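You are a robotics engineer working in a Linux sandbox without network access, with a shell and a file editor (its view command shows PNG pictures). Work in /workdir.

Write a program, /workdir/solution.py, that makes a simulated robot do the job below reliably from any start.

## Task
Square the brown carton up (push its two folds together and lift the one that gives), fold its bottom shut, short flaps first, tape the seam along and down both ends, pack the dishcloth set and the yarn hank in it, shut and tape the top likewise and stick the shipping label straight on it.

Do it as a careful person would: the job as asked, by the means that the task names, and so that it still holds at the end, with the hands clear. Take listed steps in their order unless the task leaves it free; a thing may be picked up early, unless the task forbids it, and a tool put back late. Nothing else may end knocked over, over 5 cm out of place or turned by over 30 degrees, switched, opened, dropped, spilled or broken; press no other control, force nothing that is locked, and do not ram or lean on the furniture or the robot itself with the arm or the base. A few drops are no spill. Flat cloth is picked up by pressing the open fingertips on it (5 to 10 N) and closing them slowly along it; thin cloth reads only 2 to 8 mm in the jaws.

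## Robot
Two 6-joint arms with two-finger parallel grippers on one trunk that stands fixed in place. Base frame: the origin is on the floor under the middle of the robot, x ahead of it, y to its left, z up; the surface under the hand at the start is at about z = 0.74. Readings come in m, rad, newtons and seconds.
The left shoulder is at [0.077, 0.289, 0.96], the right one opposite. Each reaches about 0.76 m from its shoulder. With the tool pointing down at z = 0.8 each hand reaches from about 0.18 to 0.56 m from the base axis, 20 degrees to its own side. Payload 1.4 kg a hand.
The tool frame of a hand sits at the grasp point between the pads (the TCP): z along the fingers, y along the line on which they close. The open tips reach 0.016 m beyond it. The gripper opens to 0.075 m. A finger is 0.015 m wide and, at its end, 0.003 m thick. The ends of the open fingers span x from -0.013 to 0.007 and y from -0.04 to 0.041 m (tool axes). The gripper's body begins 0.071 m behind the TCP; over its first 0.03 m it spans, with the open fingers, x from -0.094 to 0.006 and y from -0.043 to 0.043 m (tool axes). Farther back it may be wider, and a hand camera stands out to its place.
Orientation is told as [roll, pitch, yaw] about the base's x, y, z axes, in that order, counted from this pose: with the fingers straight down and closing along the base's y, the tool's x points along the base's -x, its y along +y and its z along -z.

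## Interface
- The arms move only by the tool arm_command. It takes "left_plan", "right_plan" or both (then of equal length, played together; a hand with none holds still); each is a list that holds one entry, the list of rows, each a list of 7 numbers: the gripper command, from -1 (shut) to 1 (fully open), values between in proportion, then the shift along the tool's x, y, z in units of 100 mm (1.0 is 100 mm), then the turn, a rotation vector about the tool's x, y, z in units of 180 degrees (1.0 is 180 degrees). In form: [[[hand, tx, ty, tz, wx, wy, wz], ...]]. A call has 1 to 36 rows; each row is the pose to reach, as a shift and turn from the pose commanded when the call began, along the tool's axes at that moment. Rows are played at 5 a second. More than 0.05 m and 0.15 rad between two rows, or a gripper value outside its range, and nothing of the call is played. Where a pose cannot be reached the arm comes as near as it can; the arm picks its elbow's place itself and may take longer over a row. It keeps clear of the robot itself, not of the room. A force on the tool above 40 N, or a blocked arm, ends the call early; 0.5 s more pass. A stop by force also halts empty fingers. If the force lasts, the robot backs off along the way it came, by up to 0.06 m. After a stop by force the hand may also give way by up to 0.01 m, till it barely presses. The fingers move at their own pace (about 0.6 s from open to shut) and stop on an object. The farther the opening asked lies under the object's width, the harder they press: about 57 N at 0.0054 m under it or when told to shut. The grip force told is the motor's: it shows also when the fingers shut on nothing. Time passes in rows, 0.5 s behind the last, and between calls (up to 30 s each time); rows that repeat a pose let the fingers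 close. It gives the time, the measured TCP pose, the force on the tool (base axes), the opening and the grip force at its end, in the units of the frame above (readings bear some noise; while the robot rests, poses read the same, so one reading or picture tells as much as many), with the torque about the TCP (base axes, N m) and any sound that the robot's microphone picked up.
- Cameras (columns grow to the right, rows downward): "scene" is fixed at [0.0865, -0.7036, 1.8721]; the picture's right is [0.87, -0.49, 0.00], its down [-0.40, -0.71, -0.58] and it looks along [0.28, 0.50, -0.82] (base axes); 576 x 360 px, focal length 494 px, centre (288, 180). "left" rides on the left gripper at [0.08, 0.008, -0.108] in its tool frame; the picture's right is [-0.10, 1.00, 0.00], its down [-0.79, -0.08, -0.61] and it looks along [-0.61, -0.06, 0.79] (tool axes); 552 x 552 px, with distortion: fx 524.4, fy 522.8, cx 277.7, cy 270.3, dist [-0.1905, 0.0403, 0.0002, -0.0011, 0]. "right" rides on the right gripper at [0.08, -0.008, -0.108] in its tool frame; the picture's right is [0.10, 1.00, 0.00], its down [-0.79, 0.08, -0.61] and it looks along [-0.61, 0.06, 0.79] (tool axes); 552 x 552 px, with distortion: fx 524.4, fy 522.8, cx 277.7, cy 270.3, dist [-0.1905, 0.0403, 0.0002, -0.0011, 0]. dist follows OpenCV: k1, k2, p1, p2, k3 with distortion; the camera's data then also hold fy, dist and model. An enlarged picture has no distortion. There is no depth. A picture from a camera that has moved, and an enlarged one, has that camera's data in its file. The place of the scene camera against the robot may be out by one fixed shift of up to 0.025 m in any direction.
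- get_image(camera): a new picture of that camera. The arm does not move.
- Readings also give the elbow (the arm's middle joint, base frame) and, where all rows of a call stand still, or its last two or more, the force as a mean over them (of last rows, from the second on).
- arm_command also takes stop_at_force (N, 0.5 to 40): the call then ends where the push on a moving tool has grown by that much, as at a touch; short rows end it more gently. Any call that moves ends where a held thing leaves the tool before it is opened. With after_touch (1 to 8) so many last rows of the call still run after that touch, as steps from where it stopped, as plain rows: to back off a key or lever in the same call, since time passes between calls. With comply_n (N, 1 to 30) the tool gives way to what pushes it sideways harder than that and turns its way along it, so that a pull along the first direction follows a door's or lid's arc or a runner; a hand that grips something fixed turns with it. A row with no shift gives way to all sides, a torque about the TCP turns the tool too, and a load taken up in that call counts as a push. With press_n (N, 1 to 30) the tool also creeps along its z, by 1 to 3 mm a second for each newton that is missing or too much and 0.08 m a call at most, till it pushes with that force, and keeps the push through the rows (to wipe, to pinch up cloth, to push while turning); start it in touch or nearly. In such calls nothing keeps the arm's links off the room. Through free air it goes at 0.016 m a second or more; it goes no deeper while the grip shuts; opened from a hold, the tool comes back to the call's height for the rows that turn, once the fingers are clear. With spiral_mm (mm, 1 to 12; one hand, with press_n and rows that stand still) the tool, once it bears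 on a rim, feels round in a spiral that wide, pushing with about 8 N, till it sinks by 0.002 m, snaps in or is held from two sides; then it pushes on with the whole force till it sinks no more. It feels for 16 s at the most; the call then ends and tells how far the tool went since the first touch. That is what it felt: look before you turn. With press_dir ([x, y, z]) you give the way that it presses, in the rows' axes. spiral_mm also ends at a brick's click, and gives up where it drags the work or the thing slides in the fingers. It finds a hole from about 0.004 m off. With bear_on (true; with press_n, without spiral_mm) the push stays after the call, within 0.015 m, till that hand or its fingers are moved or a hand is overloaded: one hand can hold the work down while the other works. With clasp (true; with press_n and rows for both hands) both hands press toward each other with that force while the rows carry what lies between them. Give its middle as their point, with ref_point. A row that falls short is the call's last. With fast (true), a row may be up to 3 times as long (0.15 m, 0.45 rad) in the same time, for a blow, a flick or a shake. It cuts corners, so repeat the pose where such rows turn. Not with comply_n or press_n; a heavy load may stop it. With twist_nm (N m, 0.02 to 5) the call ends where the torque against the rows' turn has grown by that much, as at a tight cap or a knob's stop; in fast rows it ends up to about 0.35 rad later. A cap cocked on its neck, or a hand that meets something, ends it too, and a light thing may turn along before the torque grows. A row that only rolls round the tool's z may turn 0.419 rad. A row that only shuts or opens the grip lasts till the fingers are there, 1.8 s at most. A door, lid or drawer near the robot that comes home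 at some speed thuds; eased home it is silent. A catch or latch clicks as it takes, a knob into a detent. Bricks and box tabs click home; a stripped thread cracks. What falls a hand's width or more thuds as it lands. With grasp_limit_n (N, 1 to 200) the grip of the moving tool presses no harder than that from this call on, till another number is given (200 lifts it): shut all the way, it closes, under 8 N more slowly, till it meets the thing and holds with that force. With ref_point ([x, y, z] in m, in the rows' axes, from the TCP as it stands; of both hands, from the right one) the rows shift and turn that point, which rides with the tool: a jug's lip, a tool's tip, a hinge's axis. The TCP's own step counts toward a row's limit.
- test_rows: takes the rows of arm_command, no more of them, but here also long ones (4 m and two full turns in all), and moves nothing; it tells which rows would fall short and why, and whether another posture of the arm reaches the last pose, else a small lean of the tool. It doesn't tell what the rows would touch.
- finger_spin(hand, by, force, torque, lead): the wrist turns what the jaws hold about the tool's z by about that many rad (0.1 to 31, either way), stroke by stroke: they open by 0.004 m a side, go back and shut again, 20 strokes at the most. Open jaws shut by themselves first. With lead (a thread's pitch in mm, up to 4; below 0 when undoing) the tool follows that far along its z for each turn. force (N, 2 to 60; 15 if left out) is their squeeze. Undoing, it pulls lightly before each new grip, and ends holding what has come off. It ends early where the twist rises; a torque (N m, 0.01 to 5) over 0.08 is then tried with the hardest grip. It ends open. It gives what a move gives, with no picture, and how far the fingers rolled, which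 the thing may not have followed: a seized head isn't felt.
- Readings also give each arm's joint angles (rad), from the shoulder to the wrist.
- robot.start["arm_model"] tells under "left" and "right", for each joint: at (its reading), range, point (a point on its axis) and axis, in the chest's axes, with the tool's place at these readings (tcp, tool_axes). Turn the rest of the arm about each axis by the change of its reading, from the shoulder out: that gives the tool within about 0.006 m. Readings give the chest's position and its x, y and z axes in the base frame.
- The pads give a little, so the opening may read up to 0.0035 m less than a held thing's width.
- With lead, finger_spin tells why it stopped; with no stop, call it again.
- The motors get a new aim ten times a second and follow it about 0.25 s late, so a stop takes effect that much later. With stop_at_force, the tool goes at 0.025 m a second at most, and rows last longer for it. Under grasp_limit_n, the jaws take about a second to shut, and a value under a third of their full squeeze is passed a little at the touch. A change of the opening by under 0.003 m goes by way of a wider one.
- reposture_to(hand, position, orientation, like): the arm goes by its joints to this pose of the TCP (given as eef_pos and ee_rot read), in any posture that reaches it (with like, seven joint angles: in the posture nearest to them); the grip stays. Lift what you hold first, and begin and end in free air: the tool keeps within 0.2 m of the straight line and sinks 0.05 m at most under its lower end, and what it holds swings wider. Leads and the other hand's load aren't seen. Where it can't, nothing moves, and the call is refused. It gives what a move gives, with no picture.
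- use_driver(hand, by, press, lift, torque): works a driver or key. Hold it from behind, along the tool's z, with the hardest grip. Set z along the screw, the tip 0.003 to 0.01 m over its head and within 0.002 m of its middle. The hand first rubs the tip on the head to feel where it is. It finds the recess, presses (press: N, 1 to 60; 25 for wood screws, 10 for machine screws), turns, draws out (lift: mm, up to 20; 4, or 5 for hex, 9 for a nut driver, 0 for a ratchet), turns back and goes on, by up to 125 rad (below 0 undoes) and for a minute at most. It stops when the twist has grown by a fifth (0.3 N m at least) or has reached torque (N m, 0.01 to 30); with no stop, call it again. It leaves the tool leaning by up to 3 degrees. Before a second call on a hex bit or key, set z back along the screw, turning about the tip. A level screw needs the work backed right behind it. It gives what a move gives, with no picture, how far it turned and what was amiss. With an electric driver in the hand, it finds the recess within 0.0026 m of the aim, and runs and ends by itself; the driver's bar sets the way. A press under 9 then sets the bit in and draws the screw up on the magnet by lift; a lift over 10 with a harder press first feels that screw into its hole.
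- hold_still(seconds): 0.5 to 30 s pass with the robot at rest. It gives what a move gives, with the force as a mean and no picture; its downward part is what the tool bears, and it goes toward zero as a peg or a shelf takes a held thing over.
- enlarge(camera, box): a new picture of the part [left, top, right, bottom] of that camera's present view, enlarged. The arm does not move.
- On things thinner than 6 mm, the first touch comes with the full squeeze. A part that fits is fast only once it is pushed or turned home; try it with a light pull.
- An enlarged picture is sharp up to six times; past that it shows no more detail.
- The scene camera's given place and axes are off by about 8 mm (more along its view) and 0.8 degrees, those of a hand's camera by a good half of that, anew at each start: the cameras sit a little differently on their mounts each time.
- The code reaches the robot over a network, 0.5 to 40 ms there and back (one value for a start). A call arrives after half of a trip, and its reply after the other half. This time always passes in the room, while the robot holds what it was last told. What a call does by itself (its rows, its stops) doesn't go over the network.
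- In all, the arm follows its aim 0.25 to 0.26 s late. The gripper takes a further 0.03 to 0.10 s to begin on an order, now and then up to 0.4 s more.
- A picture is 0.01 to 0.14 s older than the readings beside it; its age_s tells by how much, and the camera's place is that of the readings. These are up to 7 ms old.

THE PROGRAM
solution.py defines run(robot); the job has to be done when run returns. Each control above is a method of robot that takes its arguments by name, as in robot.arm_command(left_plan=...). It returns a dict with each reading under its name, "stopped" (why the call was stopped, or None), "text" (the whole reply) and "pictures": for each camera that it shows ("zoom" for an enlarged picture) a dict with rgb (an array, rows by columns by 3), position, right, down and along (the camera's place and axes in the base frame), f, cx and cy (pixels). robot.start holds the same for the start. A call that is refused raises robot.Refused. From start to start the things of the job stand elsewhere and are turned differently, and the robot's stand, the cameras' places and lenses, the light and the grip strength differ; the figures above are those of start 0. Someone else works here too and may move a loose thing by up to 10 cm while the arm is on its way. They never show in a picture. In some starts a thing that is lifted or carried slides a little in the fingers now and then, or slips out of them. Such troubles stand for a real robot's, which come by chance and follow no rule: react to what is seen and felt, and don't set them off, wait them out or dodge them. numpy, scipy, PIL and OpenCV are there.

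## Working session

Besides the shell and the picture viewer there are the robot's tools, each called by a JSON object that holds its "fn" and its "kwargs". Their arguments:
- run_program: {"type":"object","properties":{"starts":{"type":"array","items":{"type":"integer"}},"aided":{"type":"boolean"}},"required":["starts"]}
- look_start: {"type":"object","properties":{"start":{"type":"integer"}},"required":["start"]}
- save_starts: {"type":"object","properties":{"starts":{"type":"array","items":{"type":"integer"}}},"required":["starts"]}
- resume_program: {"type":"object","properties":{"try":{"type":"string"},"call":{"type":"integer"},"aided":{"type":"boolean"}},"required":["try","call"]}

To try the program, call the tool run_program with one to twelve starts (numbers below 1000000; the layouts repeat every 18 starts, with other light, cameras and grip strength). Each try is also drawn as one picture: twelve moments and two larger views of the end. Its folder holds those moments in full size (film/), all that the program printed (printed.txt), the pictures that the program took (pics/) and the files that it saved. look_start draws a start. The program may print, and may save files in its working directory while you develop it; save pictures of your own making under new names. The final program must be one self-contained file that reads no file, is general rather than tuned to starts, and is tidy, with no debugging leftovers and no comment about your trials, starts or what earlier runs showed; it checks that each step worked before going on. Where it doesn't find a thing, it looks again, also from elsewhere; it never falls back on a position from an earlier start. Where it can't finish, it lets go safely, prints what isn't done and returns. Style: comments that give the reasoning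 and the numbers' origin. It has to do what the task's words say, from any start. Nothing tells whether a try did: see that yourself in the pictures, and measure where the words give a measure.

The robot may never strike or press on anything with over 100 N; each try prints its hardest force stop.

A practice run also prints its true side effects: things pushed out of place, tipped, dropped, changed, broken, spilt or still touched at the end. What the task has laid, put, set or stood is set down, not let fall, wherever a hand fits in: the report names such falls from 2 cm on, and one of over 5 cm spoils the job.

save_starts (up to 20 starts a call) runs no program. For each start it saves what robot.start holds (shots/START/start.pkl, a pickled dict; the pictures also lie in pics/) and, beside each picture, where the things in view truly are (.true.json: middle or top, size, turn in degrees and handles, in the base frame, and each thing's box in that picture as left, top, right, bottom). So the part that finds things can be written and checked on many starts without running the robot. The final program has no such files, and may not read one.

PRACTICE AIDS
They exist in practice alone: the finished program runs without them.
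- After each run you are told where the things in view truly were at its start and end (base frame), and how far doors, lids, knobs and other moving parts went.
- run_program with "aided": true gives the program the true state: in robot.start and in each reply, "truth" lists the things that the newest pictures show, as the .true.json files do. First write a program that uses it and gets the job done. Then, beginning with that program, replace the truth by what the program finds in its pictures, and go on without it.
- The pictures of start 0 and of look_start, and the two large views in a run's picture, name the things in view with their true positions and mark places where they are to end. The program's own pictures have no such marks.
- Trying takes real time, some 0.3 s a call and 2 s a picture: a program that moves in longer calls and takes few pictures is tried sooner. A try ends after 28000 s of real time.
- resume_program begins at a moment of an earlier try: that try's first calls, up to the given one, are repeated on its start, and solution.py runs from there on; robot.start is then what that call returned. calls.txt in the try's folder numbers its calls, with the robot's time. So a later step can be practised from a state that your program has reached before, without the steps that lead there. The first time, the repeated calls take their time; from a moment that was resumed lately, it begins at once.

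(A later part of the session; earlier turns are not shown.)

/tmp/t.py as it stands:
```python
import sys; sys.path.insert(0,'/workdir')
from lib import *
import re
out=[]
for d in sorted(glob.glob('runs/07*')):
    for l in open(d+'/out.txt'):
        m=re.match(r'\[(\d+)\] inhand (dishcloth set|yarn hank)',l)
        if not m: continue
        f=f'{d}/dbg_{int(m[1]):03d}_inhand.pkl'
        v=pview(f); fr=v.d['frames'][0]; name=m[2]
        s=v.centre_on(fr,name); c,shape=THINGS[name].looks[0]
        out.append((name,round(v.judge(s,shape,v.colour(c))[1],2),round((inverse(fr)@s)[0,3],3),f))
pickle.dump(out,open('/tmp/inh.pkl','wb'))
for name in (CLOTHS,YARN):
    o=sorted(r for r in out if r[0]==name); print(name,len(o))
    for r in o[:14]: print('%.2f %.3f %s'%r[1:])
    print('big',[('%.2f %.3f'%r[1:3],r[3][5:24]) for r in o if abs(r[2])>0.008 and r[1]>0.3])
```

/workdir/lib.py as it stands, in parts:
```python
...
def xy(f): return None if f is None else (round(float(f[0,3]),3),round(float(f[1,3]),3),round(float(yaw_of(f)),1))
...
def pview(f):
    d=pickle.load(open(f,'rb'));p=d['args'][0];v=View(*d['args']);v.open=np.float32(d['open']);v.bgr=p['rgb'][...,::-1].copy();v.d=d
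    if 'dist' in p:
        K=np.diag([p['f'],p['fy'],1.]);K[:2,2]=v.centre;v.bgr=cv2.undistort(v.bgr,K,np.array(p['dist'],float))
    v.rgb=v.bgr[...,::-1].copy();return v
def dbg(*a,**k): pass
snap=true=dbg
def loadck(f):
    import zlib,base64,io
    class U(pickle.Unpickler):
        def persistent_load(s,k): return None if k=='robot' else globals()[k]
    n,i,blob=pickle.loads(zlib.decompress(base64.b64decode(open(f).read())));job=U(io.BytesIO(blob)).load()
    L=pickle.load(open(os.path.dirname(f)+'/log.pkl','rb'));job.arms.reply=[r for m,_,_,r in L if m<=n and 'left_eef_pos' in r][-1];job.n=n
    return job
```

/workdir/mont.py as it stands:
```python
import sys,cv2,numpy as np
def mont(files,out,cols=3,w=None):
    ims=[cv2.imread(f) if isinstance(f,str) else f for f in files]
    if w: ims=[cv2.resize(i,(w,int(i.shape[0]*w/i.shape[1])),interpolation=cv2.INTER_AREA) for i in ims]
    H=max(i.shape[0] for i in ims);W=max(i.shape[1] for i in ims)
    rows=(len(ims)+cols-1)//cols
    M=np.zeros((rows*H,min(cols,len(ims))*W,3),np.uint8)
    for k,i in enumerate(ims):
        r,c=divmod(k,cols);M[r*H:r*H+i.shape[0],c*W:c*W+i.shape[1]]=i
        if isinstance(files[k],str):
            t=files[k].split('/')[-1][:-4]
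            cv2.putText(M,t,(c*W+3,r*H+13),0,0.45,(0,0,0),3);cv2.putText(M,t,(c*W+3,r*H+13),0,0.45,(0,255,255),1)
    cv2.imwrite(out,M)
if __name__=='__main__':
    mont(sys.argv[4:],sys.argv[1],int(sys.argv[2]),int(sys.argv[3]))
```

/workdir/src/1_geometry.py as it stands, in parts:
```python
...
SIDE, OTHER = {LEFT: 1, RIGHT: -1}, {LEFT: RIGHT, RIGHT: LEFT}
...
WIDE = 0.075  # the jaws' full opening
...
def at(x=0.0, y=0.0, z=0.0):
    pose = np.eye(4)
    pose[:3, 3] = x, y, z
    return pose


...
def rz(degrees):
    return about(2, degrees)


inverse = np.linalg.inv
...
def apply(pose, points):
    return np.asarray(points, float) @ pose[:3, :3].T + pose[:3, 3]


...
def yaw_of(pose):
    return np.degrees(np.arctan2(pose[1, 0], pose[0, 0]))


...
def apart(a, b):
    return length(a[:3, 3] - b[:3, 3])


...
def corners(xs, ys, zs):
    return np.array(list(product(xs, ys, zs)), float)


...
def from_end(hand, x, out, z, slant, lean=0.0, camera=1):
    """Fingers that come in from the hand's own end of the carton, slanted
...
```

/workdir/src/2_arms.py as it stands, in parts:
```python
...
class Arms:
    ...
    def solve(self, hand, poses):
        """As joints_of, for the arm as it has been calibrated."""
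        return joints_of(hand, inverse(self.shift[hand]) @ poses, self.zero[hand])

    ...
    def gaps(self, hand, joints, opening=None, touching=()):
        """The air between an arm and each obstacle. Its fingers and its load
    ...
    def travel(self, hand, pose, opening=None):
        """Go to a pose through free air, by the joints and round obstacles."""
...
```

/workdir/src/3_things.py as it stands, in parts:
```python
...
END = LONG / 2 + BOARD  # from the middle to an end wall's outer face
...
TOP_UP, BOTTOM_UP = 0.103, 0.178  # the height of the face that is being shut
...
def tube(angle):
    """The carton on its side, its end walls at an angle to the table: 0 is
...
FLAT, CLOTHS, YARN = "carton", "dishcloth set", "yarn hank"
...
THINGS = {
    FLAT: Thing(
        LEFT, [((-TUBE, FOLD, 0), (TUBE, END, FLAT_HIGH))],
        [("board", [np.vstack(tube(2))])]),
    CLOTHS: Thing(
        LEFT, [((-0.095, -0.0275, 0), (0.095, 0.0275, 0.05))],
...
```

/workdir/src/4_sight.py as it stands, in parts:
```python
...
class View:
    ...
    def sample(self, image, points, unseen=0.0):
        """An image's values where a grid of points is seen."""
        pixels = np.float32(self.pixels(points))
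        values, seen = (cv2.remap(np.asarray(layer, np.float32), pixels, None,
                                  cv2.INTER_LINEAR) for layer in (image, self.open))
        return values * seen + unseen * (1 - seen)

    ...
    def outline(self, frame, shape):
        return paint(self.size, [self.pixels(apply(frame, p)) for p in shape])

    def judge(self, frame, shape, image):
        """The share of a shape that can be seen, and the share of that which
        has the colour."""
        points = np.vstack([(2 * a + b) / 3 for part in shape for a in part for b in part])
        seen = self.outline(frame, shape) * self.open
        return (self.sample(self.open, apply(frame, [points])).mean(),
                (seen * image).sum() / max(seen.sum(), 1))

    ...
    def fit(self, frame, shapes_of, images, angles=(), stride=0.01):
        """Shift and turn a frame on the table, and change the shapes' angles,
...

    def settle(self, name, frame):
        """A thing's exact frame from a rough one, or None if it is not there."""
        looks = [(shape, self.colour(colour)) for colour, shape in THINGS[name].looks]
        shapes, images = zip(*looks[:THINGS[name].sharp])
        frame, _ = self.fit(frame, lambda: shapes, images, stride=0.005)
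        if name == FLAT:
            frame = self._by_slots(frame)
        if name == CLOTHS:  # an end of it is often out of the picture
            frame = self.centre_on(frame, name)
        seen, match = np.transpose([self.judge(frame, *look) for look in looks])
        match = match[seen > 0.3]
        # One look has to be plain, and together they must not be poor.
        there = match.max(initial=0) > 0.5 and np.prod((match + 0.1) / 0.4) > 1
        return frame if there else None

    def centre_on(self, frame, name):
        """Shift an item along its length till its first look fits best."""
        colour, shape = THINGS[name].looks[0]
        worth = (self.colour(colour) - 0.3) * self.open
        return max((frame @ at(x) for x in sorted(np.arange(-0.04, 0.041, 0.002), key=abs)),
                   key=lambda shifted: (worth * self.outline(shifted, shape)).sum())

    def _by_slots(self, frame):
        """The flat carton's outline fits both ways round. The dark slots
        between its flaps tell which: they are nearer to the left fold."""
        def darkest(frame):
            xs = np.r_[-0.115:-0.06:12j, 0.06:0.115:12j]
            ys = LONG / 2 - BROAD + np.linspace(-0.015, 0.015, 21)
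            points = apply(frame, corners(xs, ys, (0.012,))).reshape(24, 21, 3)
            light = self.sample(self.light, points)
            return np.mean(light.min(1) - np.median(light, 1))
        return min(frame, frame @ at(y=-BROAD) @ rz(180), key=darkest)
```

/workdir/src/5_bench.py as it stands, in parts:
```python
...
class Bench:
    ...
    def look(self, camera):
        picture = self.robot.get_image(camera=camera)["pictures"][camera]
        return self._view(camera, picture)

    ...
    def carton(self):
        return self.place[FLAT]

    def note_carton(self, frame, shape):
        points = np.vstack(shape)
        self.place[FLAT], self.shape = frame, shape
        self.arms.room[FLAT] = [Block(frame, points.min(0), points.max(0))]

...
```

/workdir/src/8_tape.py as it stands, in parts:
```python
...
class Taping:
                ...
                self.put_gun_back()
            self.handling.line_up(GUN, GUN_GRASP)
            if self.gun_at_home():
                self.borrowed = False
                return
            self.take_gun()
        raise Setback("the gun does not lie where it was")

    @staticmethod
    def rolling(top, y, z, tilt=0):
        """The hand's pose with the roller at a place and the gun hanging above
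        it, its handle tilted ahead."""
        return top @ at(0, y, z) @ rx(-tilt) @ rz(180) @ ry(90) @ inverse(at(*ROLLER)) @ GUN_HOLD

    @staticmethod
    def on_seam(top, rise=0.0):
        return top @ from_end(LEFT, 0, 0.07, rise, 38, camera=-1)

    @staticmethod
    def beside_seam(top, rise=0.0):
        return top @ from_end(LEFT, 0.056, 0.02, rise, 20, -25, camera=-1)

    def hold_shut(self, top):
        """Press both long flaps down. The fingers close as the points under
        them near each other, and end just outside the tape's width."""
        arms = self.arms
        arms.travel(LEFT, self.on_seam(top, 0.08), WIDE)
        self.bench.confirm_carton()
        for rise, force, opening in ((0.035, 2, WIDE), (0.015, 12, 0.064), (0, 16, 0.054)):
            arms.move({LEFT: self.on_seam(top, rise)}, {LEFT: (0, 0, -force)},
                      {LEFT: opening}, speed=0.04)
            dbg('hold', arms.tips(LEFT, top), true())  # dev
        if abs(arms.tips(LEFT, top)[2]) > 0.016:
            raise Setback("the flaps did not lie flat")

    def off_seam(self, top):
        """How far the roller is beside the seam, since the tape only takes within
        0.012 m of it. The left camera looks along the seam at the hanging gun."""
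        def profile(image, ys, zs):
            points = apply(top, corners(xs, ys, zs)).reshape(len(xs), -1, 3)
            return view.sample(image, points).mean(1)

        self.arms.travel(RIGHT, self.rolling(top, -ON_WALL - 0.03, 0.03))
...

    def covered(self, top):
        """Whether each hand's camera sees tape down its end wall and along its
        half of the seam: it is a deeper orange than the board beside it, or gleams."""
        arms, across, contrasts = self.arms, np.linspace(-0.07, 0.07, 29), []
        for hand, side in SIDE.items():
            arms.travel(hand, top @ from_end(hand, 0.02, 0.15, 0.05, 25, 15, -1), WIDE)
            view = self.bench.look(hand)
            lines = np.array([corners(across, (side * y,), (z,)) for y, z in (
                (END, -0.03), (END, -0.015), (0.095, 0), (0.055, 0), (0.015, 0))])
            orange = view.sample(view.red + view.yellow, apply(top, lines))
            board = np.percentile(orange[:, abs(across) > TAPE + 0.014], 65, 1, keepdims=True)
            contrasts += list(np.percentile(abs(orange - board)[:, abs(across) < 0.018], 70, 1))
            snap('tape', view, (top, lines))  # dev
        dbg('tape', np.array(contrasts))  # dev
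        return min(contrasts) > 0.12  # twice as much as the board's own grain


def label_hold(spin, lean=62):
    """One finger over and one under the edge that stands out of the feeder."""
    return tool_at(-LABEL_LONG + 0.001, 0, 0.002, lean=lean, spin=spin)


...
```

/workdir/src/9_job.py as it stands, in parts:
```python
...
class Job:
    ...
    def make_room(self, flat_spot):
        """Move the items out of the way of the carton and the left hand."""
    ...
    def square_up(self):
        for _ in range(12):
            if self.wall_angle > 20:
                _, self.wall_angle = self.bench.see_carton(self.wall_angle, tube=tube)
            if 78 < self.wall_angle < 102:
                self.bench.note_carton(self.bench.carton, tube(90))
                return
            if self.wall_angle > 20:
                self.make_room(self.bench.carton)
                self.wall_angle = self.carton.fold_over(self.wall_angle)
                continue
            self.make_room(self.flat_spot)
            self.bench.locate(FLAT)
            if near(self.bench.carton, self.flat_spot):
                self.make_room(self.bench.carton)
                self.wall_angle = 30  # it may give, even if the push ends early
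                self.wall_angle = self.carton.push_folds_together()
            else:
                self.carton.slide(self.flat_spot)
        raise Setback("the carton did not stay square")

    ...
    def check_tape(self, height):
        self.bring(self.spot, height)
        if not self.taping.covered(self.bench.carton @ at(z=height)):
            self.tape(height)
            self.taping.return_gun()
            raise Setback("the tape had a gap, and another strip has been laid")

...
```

```bash
cd /workdir; cat src/5_bench.py; sed -n 60,72p runs/075_start65/out.txt | cut -c1-150; rm -f v/a.png; python3 mont.py v/a.png 3 500 runs/075_start71/dbg_{370,385}_carton.jpg runs/074_start57/dbg_361_carton.jpg runs/073_start45/dbg_193_carton.jpg runs/073_start40/dbg_179_carton.jpg runs/075_start65/dbg_189_carton.jpg
```

```text
# ------------------------------------------------------ what is on the table

def same_marks(places, looks, other_places, other_looks):
    """Which marks of one picture show in another, and their places there."""
    if min(len(places), len(other_places)) > 20:
        pairs = np.array([(best.queryIdx, best.trainIdx) for best, second
                          in cv2.BFMatcher().knnMatch(looks, other_looks, 2)
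                          if best.distance < 0.75 * second.distance])
        if len(pairs) > 20:
            pairs = pairs[np.unique(pairs[:, 1], return_index=True)[1]]  # one to one
        if len(pairs) > 20:
            marks, found = pairs[:, 0], other_places[pairs[:, 1]]
            agree = cv2.findHomography(places[marks, 1:], found[:, 1:], cv2.RANSAC,
                                       0.0015)[1].ravel() > 0
            if agree.sum() > 20 and found[agree, 1:].std(0).min() > 0.015:
                return marks[agree], found[agree]
    return (), ()


def calibration(sights, touches, mounts, home):
    """The joints' zeros, the arms' shifts and the cameras' nudges with which
    the rays meet best and the fingertips touch the flat carton at its height.
    A sight is a camera, its pose as believed, the numbers of the marks seen,
    and the rays toward them in its axes; the first is the scene camera's.
    In their posture at the start (home), the hands are within 5 mm or so."""
    cameras, poses, marks, rays = zip(*sights)
    shot = np.repeat(np.arange(len(sights)), list(map(len, marks)))
    cameras, poses = np.array(cameras), np.array(poses)
    marks, rays = np.concatenate(marks), np.vstack(rays)
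    shared = np.bincount(marks)[marks] > 3
    shot, rays = shot[shared], (rays / length(rays)[:, None])[shared, :, None]
    marks = np.unique(marks[shared], return_inverse=True)[1]
    by_mark = np.eye(marks.max() + 1)[marks].T
    joints = {hand: joints_of(hand, poses[cameras == hand] @ inverse(mounts[hand]))[0]
              for hand in SIDE}

    touches = {hand: joints_of(hand, touches[hand])[0] for hand in SIDE}

    def unpack(x):
        """The unknowns count in their usual sizes (m and rad). The last ones
        are what is left unexplained in the joints at each picture."""
        x = x.reshape(-1, 6)
        zero = x[:2] * (0.015, 0.015, 0.015, 0.04, 0.04, 0.02)
        shift = [at(*0.02 * three) for three in x[2].reshape(2, 3)]
        askew = [nudged(*six.reshape(2, 3) * [[size], [0.012]])
                 for six, size in zip(x[3:6], (0.004, 0.004, 0.02))]
        return [dict(zip((*SIDE, "scene"), part)) for part in (zero, shift, askew)], 0.0015 * x[5:]

    def misses(x):
        (zero, shift, askew), jitter = unpack(x)
        true, gaps = poses @ askew["scene"], []
        for hand in SIDE:
            tools = tool_of(hand, joints[hand] + zero[hand] + jitter[cameras == hand])
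            true[cameras == hand] = shift[hand] @ tools @ mounts[hand] @ askew[hand]
            touch, start = shift[hand] @ tool_of(hand, [touches[hand], home[hand]] + zero[hand])
            gaps += [apply(touch, TIP)[2] - TABLE - FLAT_HIGH,
                     *(start - tool_of(hand, home[hand]))[:3, 3] / 5]
        ways, origins = true[shot, :3, :3] @ rays, true[shot, :3, 3:]
        across = np.eye(3) - ways * ways.transpose(0, 2, 1)
        meetings = np.linalg.solve(np.tensordot(by_mark, across, 1),
                                   np.tensordot(by_mark, across @ origins, 1))
        toward = meetings[marks] - origins
        angles = across @ toward / (ways * toward).sum(1, keepdims=True)
        return np.r_[1000 * angles.ravel(), 1000 * np.array(gaps), x]  # mrad and mm

    start = np.zeros(6 * (5 + len(sights)))
    best = least_squares(misses, start, max_nfev=5, x_scale=20)
    dbg('calcost', best.cost, abs(best.fun).max(), best.fun[-len(start) - 8:-len(start)])  # dev
    if abs(best.fun).max() > 8:
        raise Setback("the calibration did not add up")
    return unpack(best.x)[0]


class Bench:
    """Finds the things, and keeps the arms' list of obstacles up to date."""

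    def __init__(self, robot, arms):
        self.robot, self.arms = robot, arms
        given = {camera: given_pose(picture)
                 for camera, picture in robot.start["pictures"].items()}
        self.mounts = {hand: inverse(arms.reading(hand)) @ given[hand] for hand in SIDE}
        self.mounts["scene"] = given["scene"]
        self.askew = dict.fromkeys(self.mounts, at())  # cameras on their mounts
        self.scene = View(robot.start["pictures"]["scene"], given["scene"], None)
        self.tint = dict.fromkeys(self.mounts, self.scene.tint)
        self.place = {}
        self.shape = THINGS[FLAT].looks[0][1]  # the carton's, as it was last seen
        self.suspected = at()  # where it last seemed to have been moved
        self.bare = self.near_edge = None
        self._wall_in(-0.6, 0.55)

    def _wall_in(self, right, left):
        """Beyond the table that has been seen there may be a wall."""
        self.arms.room["walls"] = [Block(at(), (-1, left, 0), (2, 2, 2)),
                                   Block(at(), (-1, -2, 0), (2, right, 2))]

    def note(self, name, frame):
        self.place[name] = frame
        self.arms.room[name] = [Block(frame, *box) for box in THINGS[name].blocks]

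    # ---- pictures

    def _view(self, camera, picture):
        carrier, mounted = given_pose(picture), self.mounts[camera]
        if camera in SIDE:
            tool = self.arms.corrected(camera, carrier @ inverse(mounted))
            pose = tool @ mounted @ self.askew[camera]
        else:
            pose = mounted @ self.askew[camera] @ inverse(mounted) @ carrier
        view = View(picture, pose, self.tint[camera])
        self.tint[camera] = view.tint
        return view

    def look(self, camera):
        picture = self.robot.get_image(camera=camera)["pictures"][camera]
        return self._view(camera, picture)

    def zoom(self, point, span):
        """The scene camera's picture of a span round a point, with the robot
        marked as hiding what is behind it."""
        rows, columns = self.scene.size
        full = np.array([columns, rows]) / 2
        half = full * min(span * self.scene.scale(point) / rows, 1)
        middle = np.clip(self.scene.pixels(point), half, 2 * full - half)
        box = np.r_[middle - half, middle + half].astype(int).tolist()
        picture = self.robot.enlarge(camera="scene", box=box)["pictures"]["zoom"]
        view = self._view("scene", picture)
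        view.open -= view.outline(at(-0.015), [BEAM.points(2)])
        for hand in SIDE:
            view.hide(self.arms.bulk(hand))
        return view

    def hidden(self, balls, points):
        """The share of some points that balls hide from the scene camera."""
        rays = points - self.scene.origin
        rays /= length(rays)[:, None]
        centres = balls[:, :3] - self.scene.origin
        beside = length(centres)[:, None] ** 2 - (centres @ rays.T) ** 2
        return (beside < (balls[:, 3:] + 0.015) ** 2).any(0).mean()

    def stand_back(self, points, hands=SIDE):
        """Draw in those arms that hide any of these points."""
        for hand in hands:
            self.arms.park(hand, partial(self.hidden, points=points))

    def peer(self, hand, point):
        """A hand's picture of a point, as nearly from above as it can get."""
        def pose(lean, spin, distance):
            tool = tool_at(*point, heading=bearing(hand, point), lean=lean,
                           spin=spin)
            # The camera is at (0.08, 0, -0.108) and looks along (-0.61, 0, 0.79).
            return tool @ at(0.61 * distance - 0.08, 0, 0.108 - 0.79 * distance)
        options = product((0, 15, 30, 45), (0, 45, -45), (0.3, 0.35, 0.4))
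        best = self.arms.choose(hand, options, pose, WIDE,
                                cost=lambda lean, spin, far: abs(spin) / 400 - far)
        self.arms.travel(hand, pose(*best), WIDE)
        return self.look(hand)

    # ---- finding

    def locate(self, name, hands=SIDE):
        """Find a thing anywhere on the table: with the scene camera if it
        shows there, else with the camera of the hand on its side."""
        side = SIDE[THINGS[name].hand]
        middle = np.array([0.45, 0.0 if name == FLAT else 0.3 * side, TABLE])
        self.stand_back(Block(at(*middle), (-0.3, -0.3, 0), (0.3, 0.3, 0.05)).points(7), hands)
        frame = self.zoom(middle, 0.8).find(name, middle, 0.4)
        if frame is not None and name != FLAT:
            self.stand_back(Block(frame, (-0.12, -0.12, 0), (0.12, 0.12, 0.05)).points(5), hands)
            frame = self.zoom(frame[:3, 3], 0.35).find(name, frame[:3, 3], 0.1)
        spots = list(middle + corners((-0.1, 0.1), side * np.r_[0, 0.15, -0.2], (0,)))
        while frame is None and spots:
            spot = spots.pop(0)
            frame = self.peer(THINGS[name].hand, spot).find(name, spot, 0.2)
        if frame is None:
            raise Setback(f"the {name} was not found")
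        self.note(name, frame)

    def find_again(self, name):
        """Look for a thing round its last place first, with one arm only."""
        hand, point = THINGS[name].hand, self.arms.room[name][-1].points(2).mean(0)
        frame = self.peer(hand, point).find(name, self.place[name][:3, 3], 0.14)
        if frame is None:
            self.locate(name, [hand])
        else:
            self.note(name, frame)

    @property
    def carton(self):
        return self.place[FLAT]

    def note_carton(self, frame, shape):
        points = np.vstack(shape)
        self.place[FLAT], self.shape = frame, shape
        self.arms.room[FLAT] = [Block(frame, points.min(0), points.max(0))]

    def carton_view(self, hands=SIDE):
        """The scene camera's picture of the carton, past arms drawn in."""
        points = self.arms.room[FLAT][0].points(4)
        self.stand_back(points, hands)
        view = self.zoom(points.mean(0), 0.5)
        # What shows inside of it may be table or packed things: that is left out.
        solid = cv2.morphologyEx(np.uint8(view.colour("board") > 0.5), cv2.MORPH_CLOSE, disc(3))
        view.open[binary_fill_holes(solid) > solid] = 0
        return view

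    def _fit_carton(self, view, shapes, angles=()):
        """Lay the best of some shapes (functions of angles, by name) on the
        carton's picture; returns the overlap, the frame, its name and angles."""
        board, fits = view.colour("board"), []
        # The later guesses are for a carton that has been moved.
        for x, y in ((0, 0), (0.07, 0), (-0.07, 0), (0, 0.07), (0, -0.07)):
            for name, shape_of in shapes.items():
                frame, bent = view.fit(self.carton @ at(x, y), lambda *a: [shape_of(*a)],
                                       [board], angles)
                # Where the picture hardly tells them apart, the noted shape wins.
                noted = np.array_equal(np.vstack(shape_of(*angles)), np.vstack(self.shape))
                overlap = view.overlap(frame, shape_of(*bent), board) - 0.025 * (not noted)
                fits.append((overlap, frame, name, bent))
            best = max(fits, key=lambda fit: fit[0])
            if best[0] > 0.92:
                break
        dbg('carton', xy(best[1]), *best[2:], 'iou', *['%.3f' % f[0] for f in fits], true()); snap('carton', view, (best[1], shapes[best[2]](*best[3])))  # dev
        return best

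    def see_carton(self, *angles, **shapes):
        """Measure where the carton is, in the shape that was last noted or in
        the best of some others; returns that shape's name and its angles."""
        shapes = shapes or {"noted": self.shape.copy}
        overlap, frame, name, bent = self._fit_carton(self.carton_view(), shapes, angles)
        if overlap < 0.8:
            raise Setback("the carton does not look as it should")
        self.note_carton(frame, shapes[name](*bent))
        return name, *bent

    def confirm_carton(self):
        """Look past the hands, which are about to touch the carton, whether it
        has been moved while they were on their way."""
        view = self.carton_view(hands=())
        overlap = view.overlap(self.carton, self.shape, view.colour("board"))
        dbg('confirm %.2f' % overlap, 'seen %.2f' % view.judge(self.carton, self.shape, view.open)[0])  # dev
        if overlap < 0.88 and view.judge(self.carton, self.shape, view.open)[0] > 0.45:
            better, frame, *_ = self._fit_carton(view, {"noted": self.shape.copy})
            # What the hands hide can mislead: a place where a clear look has
            # not found the carton since is not believed a second time.
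            news = min(apart(frame, self.carton), apart(frame, self.suspected)) > 0.012
            if news and better > max(overlap + 0.06, 0.85):
                self.suspected = frame
                raise Setback("the carton has been moved")

    def survey(self):
        """Find everything roughly, calibrate, and find everything exactly."""
        self.arms.room["not yet seen"] = [Block(at(), (-1, -2, 0), (2, 2, TABLE + LABEL_HIGH))]
        self.locate(FLAT)
        self._map_table()
        self._calibrate()
        for name in THINGS:
            self.locate(name)
        # The scene camera may not see the left end, where the items are set aside.
        self._map_table(self.peer(LEFT, np.array([0.42, 0.45, TABLE])))
        del self.arms.room["not yet seen"]

    # ---- calibration

    def _viewpoints(self, hand, point, count=10):
        """Postures, as unlike as can be, in which a hand's camera faces a point."""
        arms = self.arms
        joints = arms.chance.uniform(ROAM_LOW, ROAM_HIGH, (300000, 6))
        cameras = tool_of(hand, joints) @ self.mounts[hand]
        rays = point - cameras[:, :3, 3]
        far = length(rays)
        good = (((rays * cameras[:, :3, 2]).sum(1) > 0.96 * far) & (rays[:, 0] > 0.7 * far)
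                & (cameras[:, 2, 3] < TABLE + 0.35))
        good[good] = arms.gaps(hand, joints[good], WIDE).min(1) > 0.045
        if good.sum() < count:
            raise Setback("the hands find no room to face the leaflet")
        # The print shows well within 0.55 m; a far leaflet needs a wider choice.
        joints = joints[good & (far <= np.sort(far[good])[:120].max(initial=0.55))]
        chosen = [arms.joints(hand)]
        for _ in range(count):
            unlike = length((joints[:, None] - chosen) / joints.std(0)).min(1)
            chosen.append(joints[unlike.argmax()])
        return tool_of(hand, np.array(sorted(chosen[1:], key=lambda q: q[5])))

    def _touch(self, hand):
        """A hand's pose with its fingertips on the flat carton's upper wall."""
        def poses(y, lean):
            point = apply(self.carton, (0, y, FLAT_HIGH))
            pose = tips_at(*point, heading=bearing(hand, point), lean=lean)
            return [pose, at(z=0.1) @ pose, at(z=-0.04) @ pose]

        arms, options = self.arms, product((-0.08, -0.14, -0.2), range(5, 50, 5))
        pose = poses(*max(options, key=lambda option: min(
            arms.solve(hand, poses(*option))[1].min(), 0.3) - option[1] / 300))[0]
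        arms.travel(hand, at(z=0.1) @ pose, 0)
        arms.move({hand: at(z=0.025) @ pose})
        if not arms.lower(hand, 0.07):
            raise Setback("the fingers did not meet the flat carton")
        touch = arms.pose(hand)
        arms.move({hand: at(z=0.1) @ pose})
        return touch

    def _calibrate(self):
        """Each joint reads up to 4 degrees wrong and each camera sits askew,
        which adds up to 0.03 m at the fingers. So all cameras look at the
        leaflet's print, and those errors are chosen so that the rays toward
        each printed mark meet."""
        arms, sheet = self.arms, self.arms.room["leaflet"][0].frame
        middle = apply(sheet, (0, 0, 0.14))
        self.stand_back(apply(sheet, corners((0,), np.r_[-0.2:0.2:5j], np.r_[0:0.3:4j])))
        quarters = apply(sheet, corners((0,), (-0.1, 0.1), (0.07, 0.21)))
        places, looks = map(np.vstack, zip(*[self.zoom(quarter, 0.22).marks(sheet)
                                             for quarter in quarters]))
        sights = [("scene", self.scene.pose, np.arange(len(places)), places)]
        touches = {}
        for hand in SIDE:
            parked = arms.aim[hand]
            for pose in self._viewpoints(hand, middle):
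                arms.travel(hand, pose, WIDE)
                arms.move({hand: pose})  # lets the arm come to rest
                view = self.look(hand)
                sights.append((hand, view.pose, *same_marks(places, looks, *view.marks(sheet))))
            touches[hand] = self._touch(hand)
            arms.travel(hand, parked, WIDE)
        pickle.dump((sights, sheet, self.mounts, touches, arms.home), open('cal.pkl', 'wb')); dbg('marks', [len(s[2]) for s in sights])  # dev
        sights = [(camera, pose, marks, apply(inverse(pose) @ sheet, places))
                  for camera, pose, marks, places in sights if len(marks)]
        if any(sum(sight[0] == hand for sight in sights) < 6 for hand in SIDE):
            raise Setback("the hands' cameras did not see the leaflet")
        zero, shift, askew = calibration(
            sights, touches, {hand: self.mounts[hand] @ self.askew[hand] for hand in SIDE},
            arms.home)
        for hand in SIDE:
            arms.adjust(hand, zero[hand], shift[hand])
        self.askew = {camera: self.askew[camera] @ askew[camera] for camera in askew}
        dbg('cal', *[(1000 * z).round() for z in zero.values()], *[(1000 * a[:3, 3]).round() for a in (*shift.values(), *askew.values())])  # dev

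    # ---- the table

    def _map_table(self, *views):
        """Find the bare table, its edges, and the leaflet that leans back
        from behind the carton, with a pattern card to its left."""
        self.stand_back(corners(np.r_[0.15:0.75:7j], np.r_[-0.5:0.6:12j], (TABLE,)))
        self.scene = self.look("scene")
        xs, ys = np.arange(0.1, 1.0, 0.01), np.arange(-0.9, 0.9, 0.01)
        grid = corners(xs, ys, (TABLE,)).reshape(len(xs), len(ys), 3)
        bare = np.zeros(grid.shape[:2], np.uint8)
        for view in (self.scene, *views):
            table = view.colour("table") + view.colour("purple")  # the yarn may hide its foot
            for name, frame in self.place.items():
                boxes = [corners(*zip(np.subtract(low, 0.012), np.add(high, 0.012)))
                         for low, high in THINGS[name].blocks]
                table = np.maximum(table, view.outline(frame, boxes))
            bare |= view.sample(table, grid) > 0.5
            snap('table', view)  # dev
        for way in (cv2.MORPH_CLOSE, cv2.MORPH_OPEN):
            bare = cv2.morphologyEx(bare, way, disc(2))
        self.bare = grid[bare > 0]
        self.near_edge = np.percentile(xs[bare.argmax(0)][bare.any(0)], 30)
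        # To the right the picture may end in a wedge of the table.
        depth = bare.sum(0) * 0.01
        self._wall_in(ys[depth > 0.08].min(initial=-0.72), ys[depth > 0.15].max(initial=0.55))
        x, y, _ = apply(self.place[FLAT], (0, -BROAD / 2, 0))
        behind = abs(ys - y) < 0.13
        foot = xs[((bare == 0) & (xs > x)[:, None]).argmax(0)][behind]
        slope = np.clip(np.median(foot[10:] - foot[:-10]) / 0.1, -0.4, 0.4)
        x = np.median(foot - slope * (ys[behind] - y))
        leaflet = on_table(x, y, -np.degrees(np.arctan(slope))) @ ry(29)
        self.arms.room["leaflet"] = [
            Block(leaflet, (0, -0.26, 0), (0.2, 0.26, 0.31)),
            Block(on_table(x + 0.02, y) @ ry(15), (0, 0.26, 0), (0.2, 0.62, 0.3))]
        dbg('edge', self.near_edge, 'leaflet', xy(leaflet), 'walls', ys[depth > 0.08].min(), ys[depth > 0.15].max())  # dev


[175] carton (0.38, 0.045, 25.4) after [] iou 0.797 0.885 0.797 0.885 0.796 0.885 0.797 0.884 0.801 0.884 T wall - b[-,-,-,-] t[-,-,-,-]
[176] == STEP 3 folding the bottom's short flaps t 323.4 cpu 25
[177] carton (0.379, 0.047, 25.7) upright [] iou 0.885 0.822 0.885 0.821 0.885 0.820 0.885 0.821 0.885 0.822 T wall - b[-,-,-,-] t[-,-,-,-]
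[177]  choose carry:1728 l [50.0, 0.0, -1.0] spare 0.39 gap 0.051 robot 0.4s
[177]  choose carry:1728 r [50.0, 6.0, 1.0] spare 0.30 gap 0.033 robot 0.4s
[181] confirm 0.82 seen 0.32
[183] clamp 0.2317 [-0.001  0.118  0.133] [-0.001 -0.114  0.136]
[189] carton (0.396, 0.057, 1.3) upright [] iou 0.974 0.884 T wall - b[-,-,-,-] t[-,-,-,-]
[192] confirm 0.98 seen 0.32
[194] short T wall - b[-,-,-,-] t[-,-,-,-]
[197] carton (0.398, 0.06, 2.0) folded [] iou 0.885 0.976 T wall - b[-,-,-,-] t[-,-,-,-]
[198] == STEP 4 folding the bottom's long flaps t 386.5 cpu 33
[200] carton (0.399, 0.061, 1.9) upright [] iou 0.977 0.879 0.847 T wall - b[-,-,-,-] t[-,-,-,-]
```

View /workdir/v/a.png

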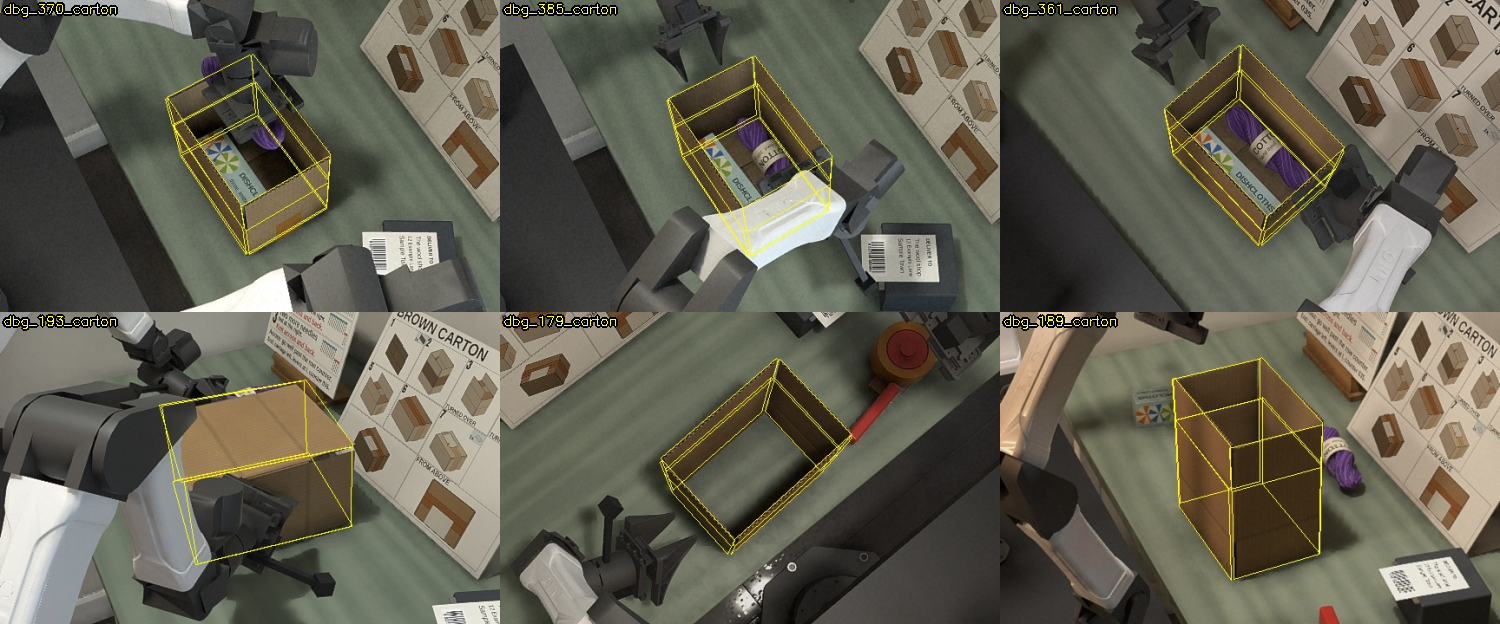

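```bash
cd /workdir; cp -r src /tmp/src_075; cat > /tmp/e.py <<'E'
import sys; sys.path.insert(0,'/workdir'); from ed import *
sub(9,'''                self.bench.note_carton(self.bench.carton, tube(90))
''','''                self.bench.note_carton(self.bench.carton, tube(90))
                self.make_room(self.bench.carton)  # it may have slid toward an item
''')
s=open('/workdir/src/4_sight.py').read()
a=s.index('    def settle(self'); b=s.index('    def _by_slots')
s=s[:a]+'''    def settle(self, name, frame):
        """A thing's exact frame from a rough one, or None if it is not there."""
        def refined(frame):
            frame, _ = self.fit(frame, lambda: shapes, images, stride=0.005)
            if name == CLOTHS:  # an end of it is often out of the picture
                return self.centre_on(frame, name)
            return self._by_slots(frame) if name == FLAT else frame

        def odds(frame):
            """One look has to be plain, and together they must not be poor."""
            seen, match = np.transpose([self.judge(frame, *look) for look in looks])
            match = match[seen > 0.3]
            return (match.max(initial=0) > 0.5) * np.prod((match + 0.1) / 0.4)

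        looks = [(shape, self.colour(colour)) for colour, shape in THINGS[name].looks]
        shapes, images = zip(*looks[:THINGS[name].sharp])
        turns = (0, 180) if name == CLOTHS else (0,)  # its sides' print runs the other way
        frame = max((refined(frame @ rz(turn)) for turn in turns), key=odds)
        return frame if odds(frame) > 1 else None

    def centre_on(self, frame, name):
        """Shift an item along its length till its first look fits best. Where
        deep shade hides that colour, it is left where it is believed to be."""
        colour, shape = THINGS[name].looks[0]
        image = self.colour(colour)
        return frame @ at(max(np.arange(-20, 21) * 0.002, key=lambda x: (
            self.judge(frame @ at(x), shape, image)[1] - 2 * abs(x))))

'''+s[b:]
open('/workdir/src/4_sight.py','w').write(s)
s=open('/workdir/src/8_tape.py').read()
a=s.index('    def covered(self'); b=s.index('\n\ndef label_hold')
s=s[:a]+'''    @staticmethod
    def _tape_edges(view, top, ys, zs):
        """How plainly the colour changes at both edges of a strip as wide as
        the tape, on a stretch of the carton. Edges still show where gleam or
        shade takes the tape's orange away."""
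        xs, step = np.arange(-46, 47) / 1000, np.r_[[1] * 7, 0, 0, [-1] * 7] / 7
        points = apply(top, corners(xs, ys, zs)).reshape(len(xs), -1, 3)
        change = np.hypot(*[np.convolve(view.sample(tone, points).mean(1), step, "valid")
                            for tone in (view.red, view.yellow)])
        return np.minimum(change[48:], change[:-48]).max()

    def covered(self, top, hand):
        """Whether a hand's camera sees tape down its end wall and all along its
        half of the seam, from one place or else from a second."""
        side, span = SIDE[hand], np.linspace(0, 0.02, 20)
        stretches = [((side * END,), -0.015 - span)] + [
            (side * (0.021 * count + span), (0,)) for count in range(5)]
        for place in ((0.02, 0.15, 0.05, 25, 15), (0.01, 0.15, 0.075, 15, 10)):
            self.arms.travel(hand, top @ from_end(hand, *place, camera=-1), WIDE)
            view = self.bench.look(hand)
            dbg('tape', hand, np.array([self._tape_edges(view, top, *s) for s in stretches])); snap('tape', view, (top, [corners((-.046, .046), *s) for s in stretches]))  # dev
            # Bare board gives up to 0.02, tape in deep shade 0.05.
            stretches = [s for s in stretches if self._tape_edges(view, top, *s) < 0.03]
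            if not stretches:
                return True
        return False
'''+s[b:]
open('/workdir/src/8_tape.py','w').write(s)
sub(9,'''        if not self.taping.covered(self.bench.carton @ at(z=height)):''','''        if not all(self.taping.covered(self.bench.carton @ at(z=height), hand) for hand in SIDE):''')
E
python3 /tmp/e.py; python3 /tmp/t.py | cut -c1-600 | grep -E 'big|^0.[0-2]'; cat > /tmp/t2.py <<'E'
import sys; sys.path.insert(0,'/workdir')
from lib import *
from multiprocessing import Pool
def one(f):
    v=pview(f); name,rough=v.d['extra']; old=v.d['frames'][0] if v.d['frames'] else None
    new=v.settle(name,rough)
    if (old is None)!=(new is None) or (old is not None and (apart(old,new)>0.006 or abs(yaw_of(inverse(old)@new))>5)): return f,xy(old),xy(new)
fs=sorted(glob.glob('runs/07[345]*/dbg_*find_dish.pkl'))
with Pool(6) as p: R=[r for r in p.map(one,fs) if r]
print(len(fs))
for r in R: print(*r)
for d in sorted(glob.glob('runs/07[345]*'))[::3]:
    out=[]
    for ck,h in (('ck8',BOTTOM_UP),('ck17',TOP_UP)):
        if not os.path.exists(d+'/'+ck): continue
        j=loadck(d+'/'+ck); top=j.bench.carton@at(z=h)
        for hand in SIDE:
            for place in ((0.02, 0.15, 0.05, 25, 15), (0.01, 0.15, 0.075, 15, 10)):
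                q,m=j.arms.solve(hand,top@from_end(hand,*place,camera=-1)); out.append('%.2f/%.0f'%(m,1000*j.arms.gaps(hand,q,WIDE,('arm',)).min()))
    print(d[5:],*out)
E
nproc; python3 /tmp/t2.py
```

```text
0.00 -0.000 runs/075_start65/dbg_345_inhand.pkl
0.00 -0.000 runs/075_start65/dbg_365_inhand.pkl
0.00 0.000 runs/075_start65/dbg_385_inhand.pkl
0.00 0.000 runs/075_start65/dbg_405_inhand.pkl
0.00 -0.000 runs/075_start65/dbg_425_inhand.pkl
0.00 -0.000 runs/075_start65/dbg_445_inhand.pkl
0.06 0.010 runs/075_start65/dbg_342_inhand.pkl
0.14 0.002 runs/070_start44/dbg_109_inhand.pkl
0.14 0.002 runs/074_start59/dbg_324_inhand.pkl
0.15 0.000 runs/074_start58/dbg_350_inhand.pkl
0.18 0.004 runs/075_start70/dbg_208_inhand.pkl
0.19 0.014 runs/073_start60/dbg_331_inhand.pkl
0.20 0.004 runs/074_start62/dbg_330_inhand.pkl
0.26 0.002 runs/074_start62/dbg_110_inhand.pkl
big [('0.52 0.010', '075_start76/dbg_365'), ('0.58 0.010', '075_start66/dbg_115'), ('0.64 0.010', '074_start59/dbg_321'), ('0.67 0.014', '073_start38/dbg_322'), ('0.69 0.010', '075_start65/dbg_412'), ('0.70 0.010', '072_start37/dbg_357'), ('0.70 0.012', '075_start70/dbg_267'), ('0.71 0.014', '075_start70/dbg_265'), ('0.72 0.010', '075_start65/dbg_362'), ('0.72 0.010', '075_start65/dbg_372'), ('0.72 0.010', '075_start65/dbg_402')]
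big []
2
154
runs/073_start50/dbg_342_find_dish.pkl (0.305, 0.401, -151.0) (0.281, 0.387, -151.0)
runs/075_start65/dbg_330_find_dish.pkl (0.381, 0.438, 170.9) (0.431, 0.43, -11.5)
runs/075_start65/dbg_332_find_dish.pkl (0.34, 0.448, 170.0) (0.435, 0.43, -10.8)
073_start38 0.63/53 0.32/50 0.64/45 0.36/53 0.81/51 0.61/49 0.85/45 0.67/53
073_start45 0.60/50 0.31/50 0.64/50 0.35/52 0.78/50 0.61/49 0.84/50 0.65/52
073_start50 0.66/47 0.37/52 0.64/54 0.36/53 0.83/46 0.65/51 0.84/54 0.67/54
073_start60 0.63/53 0.34/50 0.61/45 0.32/51 0.76/51 0.63/50 0.87/45 0.64/52
074_start55 0.63/53 0.34/50 0.63/52 0.34/51 0.78/52 0.64/51 0.84/52 0.66/52
074_start58 0.62/53 0.34/51 0.60/51 0.30/48 0.77/52 0.63/51 0.82/50 0.61/48
074_start62 0.64/49 0.35/50 0.64/50 0.35/52 0.78/49 0.63/49 0.80/50 0.66/52
074_start65 0.65/46 0.36/52 0.62/54 0.35/53 0.81/46 0.64/51 0.83/54 0.66/53
075_start66 0.61/51 0.31/50 0.58/46 0.29/50 0.78/51 0.59/49 0.83/46 0.59/50
075_start69 0.63/53 0.33/51 0.50/43 0.21/48 0.75/51 0.62/50 0.80/42 0.51/49
075_start72 0.65/43 0.34/50 0.62/54 0.34/52 0.79/43 0.62/49 0.86/54 0.67/53
075_start81 0.59/51 0.31/50 0.64/52 0.34/52 0.76/51 0.60/50 0.85/52 0.64/52
```

```bash
cd /workdir; cat > /tmp/e.py <<'E'
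import sys; sys.path.insert(0,'/workdir'); from ed import *
sub(4,'''        return frame @ at(max(np.arange(-20, 21) * 0.002, key=lambda x: (
            self.judge(frame @ at(x), shape, image)[1] - 2 * abs(x))))
''','''        shifted = [frame @ at(x) for x in sorted(np.arange(-20, 21) * 0.002, key=abs)]
        masks = [self.outline(place, shape) * self.open for place in shifted]
        area, found = np.transpose([(mask.sum() + 1, (mask * image).sum()) for mask in masks])
        share = (found / area).max()
        return shifted[np.argmax(found - 0.42 * share * area) if share > 0.1 else 0]
''')
E
python3 /tmp/e.py; python3 /tmp/t.py | cut -c1-600 | grep -E 'big|^0.[0-2]' | tail -11; sed -i '/^for d in sorted/,$d' /tmp/t2.py; sed -i 's/Pool(6)/Pool(2)/' /tmp/t2.py; python3 /tmp/t2.py; grep -n 'dishcloth' runs/073_start50/out.txt | tail -8 | cut -c1-120;  rm -f v/a.png; python3 mont.py v/a.png 3 330 runs/073_start50/dbg_342_find_dish.jpg runs/070_start49/dbg_339_inhand.jpg runs/073_start60/dbg_331_inhand.jpg
```

```text
0.00 -0.000 runs/075_start65/dbg_445_inhand.pkl
0.03 -0.000 runs/075_start65/dbg_342_inhand.pkl
0.14 0.002 runs/070_start44/dbg_109_inhand.pkl
0.14 0.002 runs/074_start59/dbg_324_inhand.pkl
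0.16 -0.002 runs/074_start58/dbg_350_inhand.pkl
0.18 0.004 runs/075_start70/dbg_208_inhand.pkl
0.20 0.004 runs/074_start62/dbg_330_inhand.pkl
0.20 0.016 runs/073_start60/dbg_331_inhand.pkl
0.26 0.002 runs/074_start62/dbg_110_inhand.pkl
big [('0.52 0.010', '075_start76/dbg_365'), ('0.69 0.010', '075_start65/dbg_412'), ('0.69 0.010', '075_start70/dbg_265'), ('0.69 0.010', '075_start70/dbg_267'), ('0.72 0.010', '075_start65/dbg_362'), ('0.72 0.010', '075_start65/dbg_372'), ('0.72 0.010', '075_start65/dbg_402')]
big [('0.64 0.028', '070_start49/dbg_337'), ('0.64 0.028', '070_start49/dbg_339'), ('0.73 -0.010', '070_start44/dbg_350'), ('0.73 -0.010', '072_start37/dbg_379'), ('0.74 0.010', '073_start40/dbg_341'), ('0.75 0.010', '073_start40/dbg_344')]
154
runs/075_start65/dbg_330_find_dish.pkl (0.381, 0.438, 170.9) (0.431, 0.43, -11.5)
runs/075_start65/dbg_332_find_dish.pkl (0.34, 0.448, 170.0) (0.433, 0.43, -10.8)
27:[108] shift dishcloth set (0.254, 0.358, 124.5) (0.31, 0.4, -150.0) 0.0704
28:[110] inhand dishcloth set 0.0541
163:[339] == STEP 10 packing the dishcloth set t 732.9 cpu 63
167:[342] find dishcloth set hand (0.305, 0.401, -151.0) None
168:[343] reach dishcloth set [-0.004  0.002 -0.002]
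169:[344] take dishcloth set 0.0543 (0.305, 0.401, -151.0) None
170:[346] inhand dishcloth set 0.0543
172:[349] inhand dishcloth set 0.0541
```

View /workdir/v/a.png

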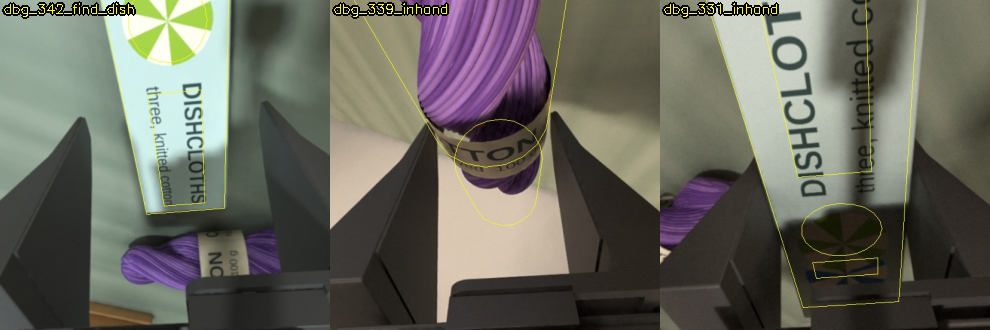

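```bash
cd /workdir; sed -i 's/if share > 0.1 else 0\]/if share > 0.3 else 0]/' src/4_sight.py; python3 /tmp/t2.py; python3 build.py
```

```text
154
runs/075_start65/dbg_330_find_dish.pkl (0.381, 0.438, 170.9) (0.431, 0.43, -11.5)
runs/075_start65/dbg_332_find_dish.pkl (0.34, 0.448, 170.0) (0.433, 0.43, -10.8)
UNKNOWN lastindex _play 491
UNKNOWN cost calibration 1046
```

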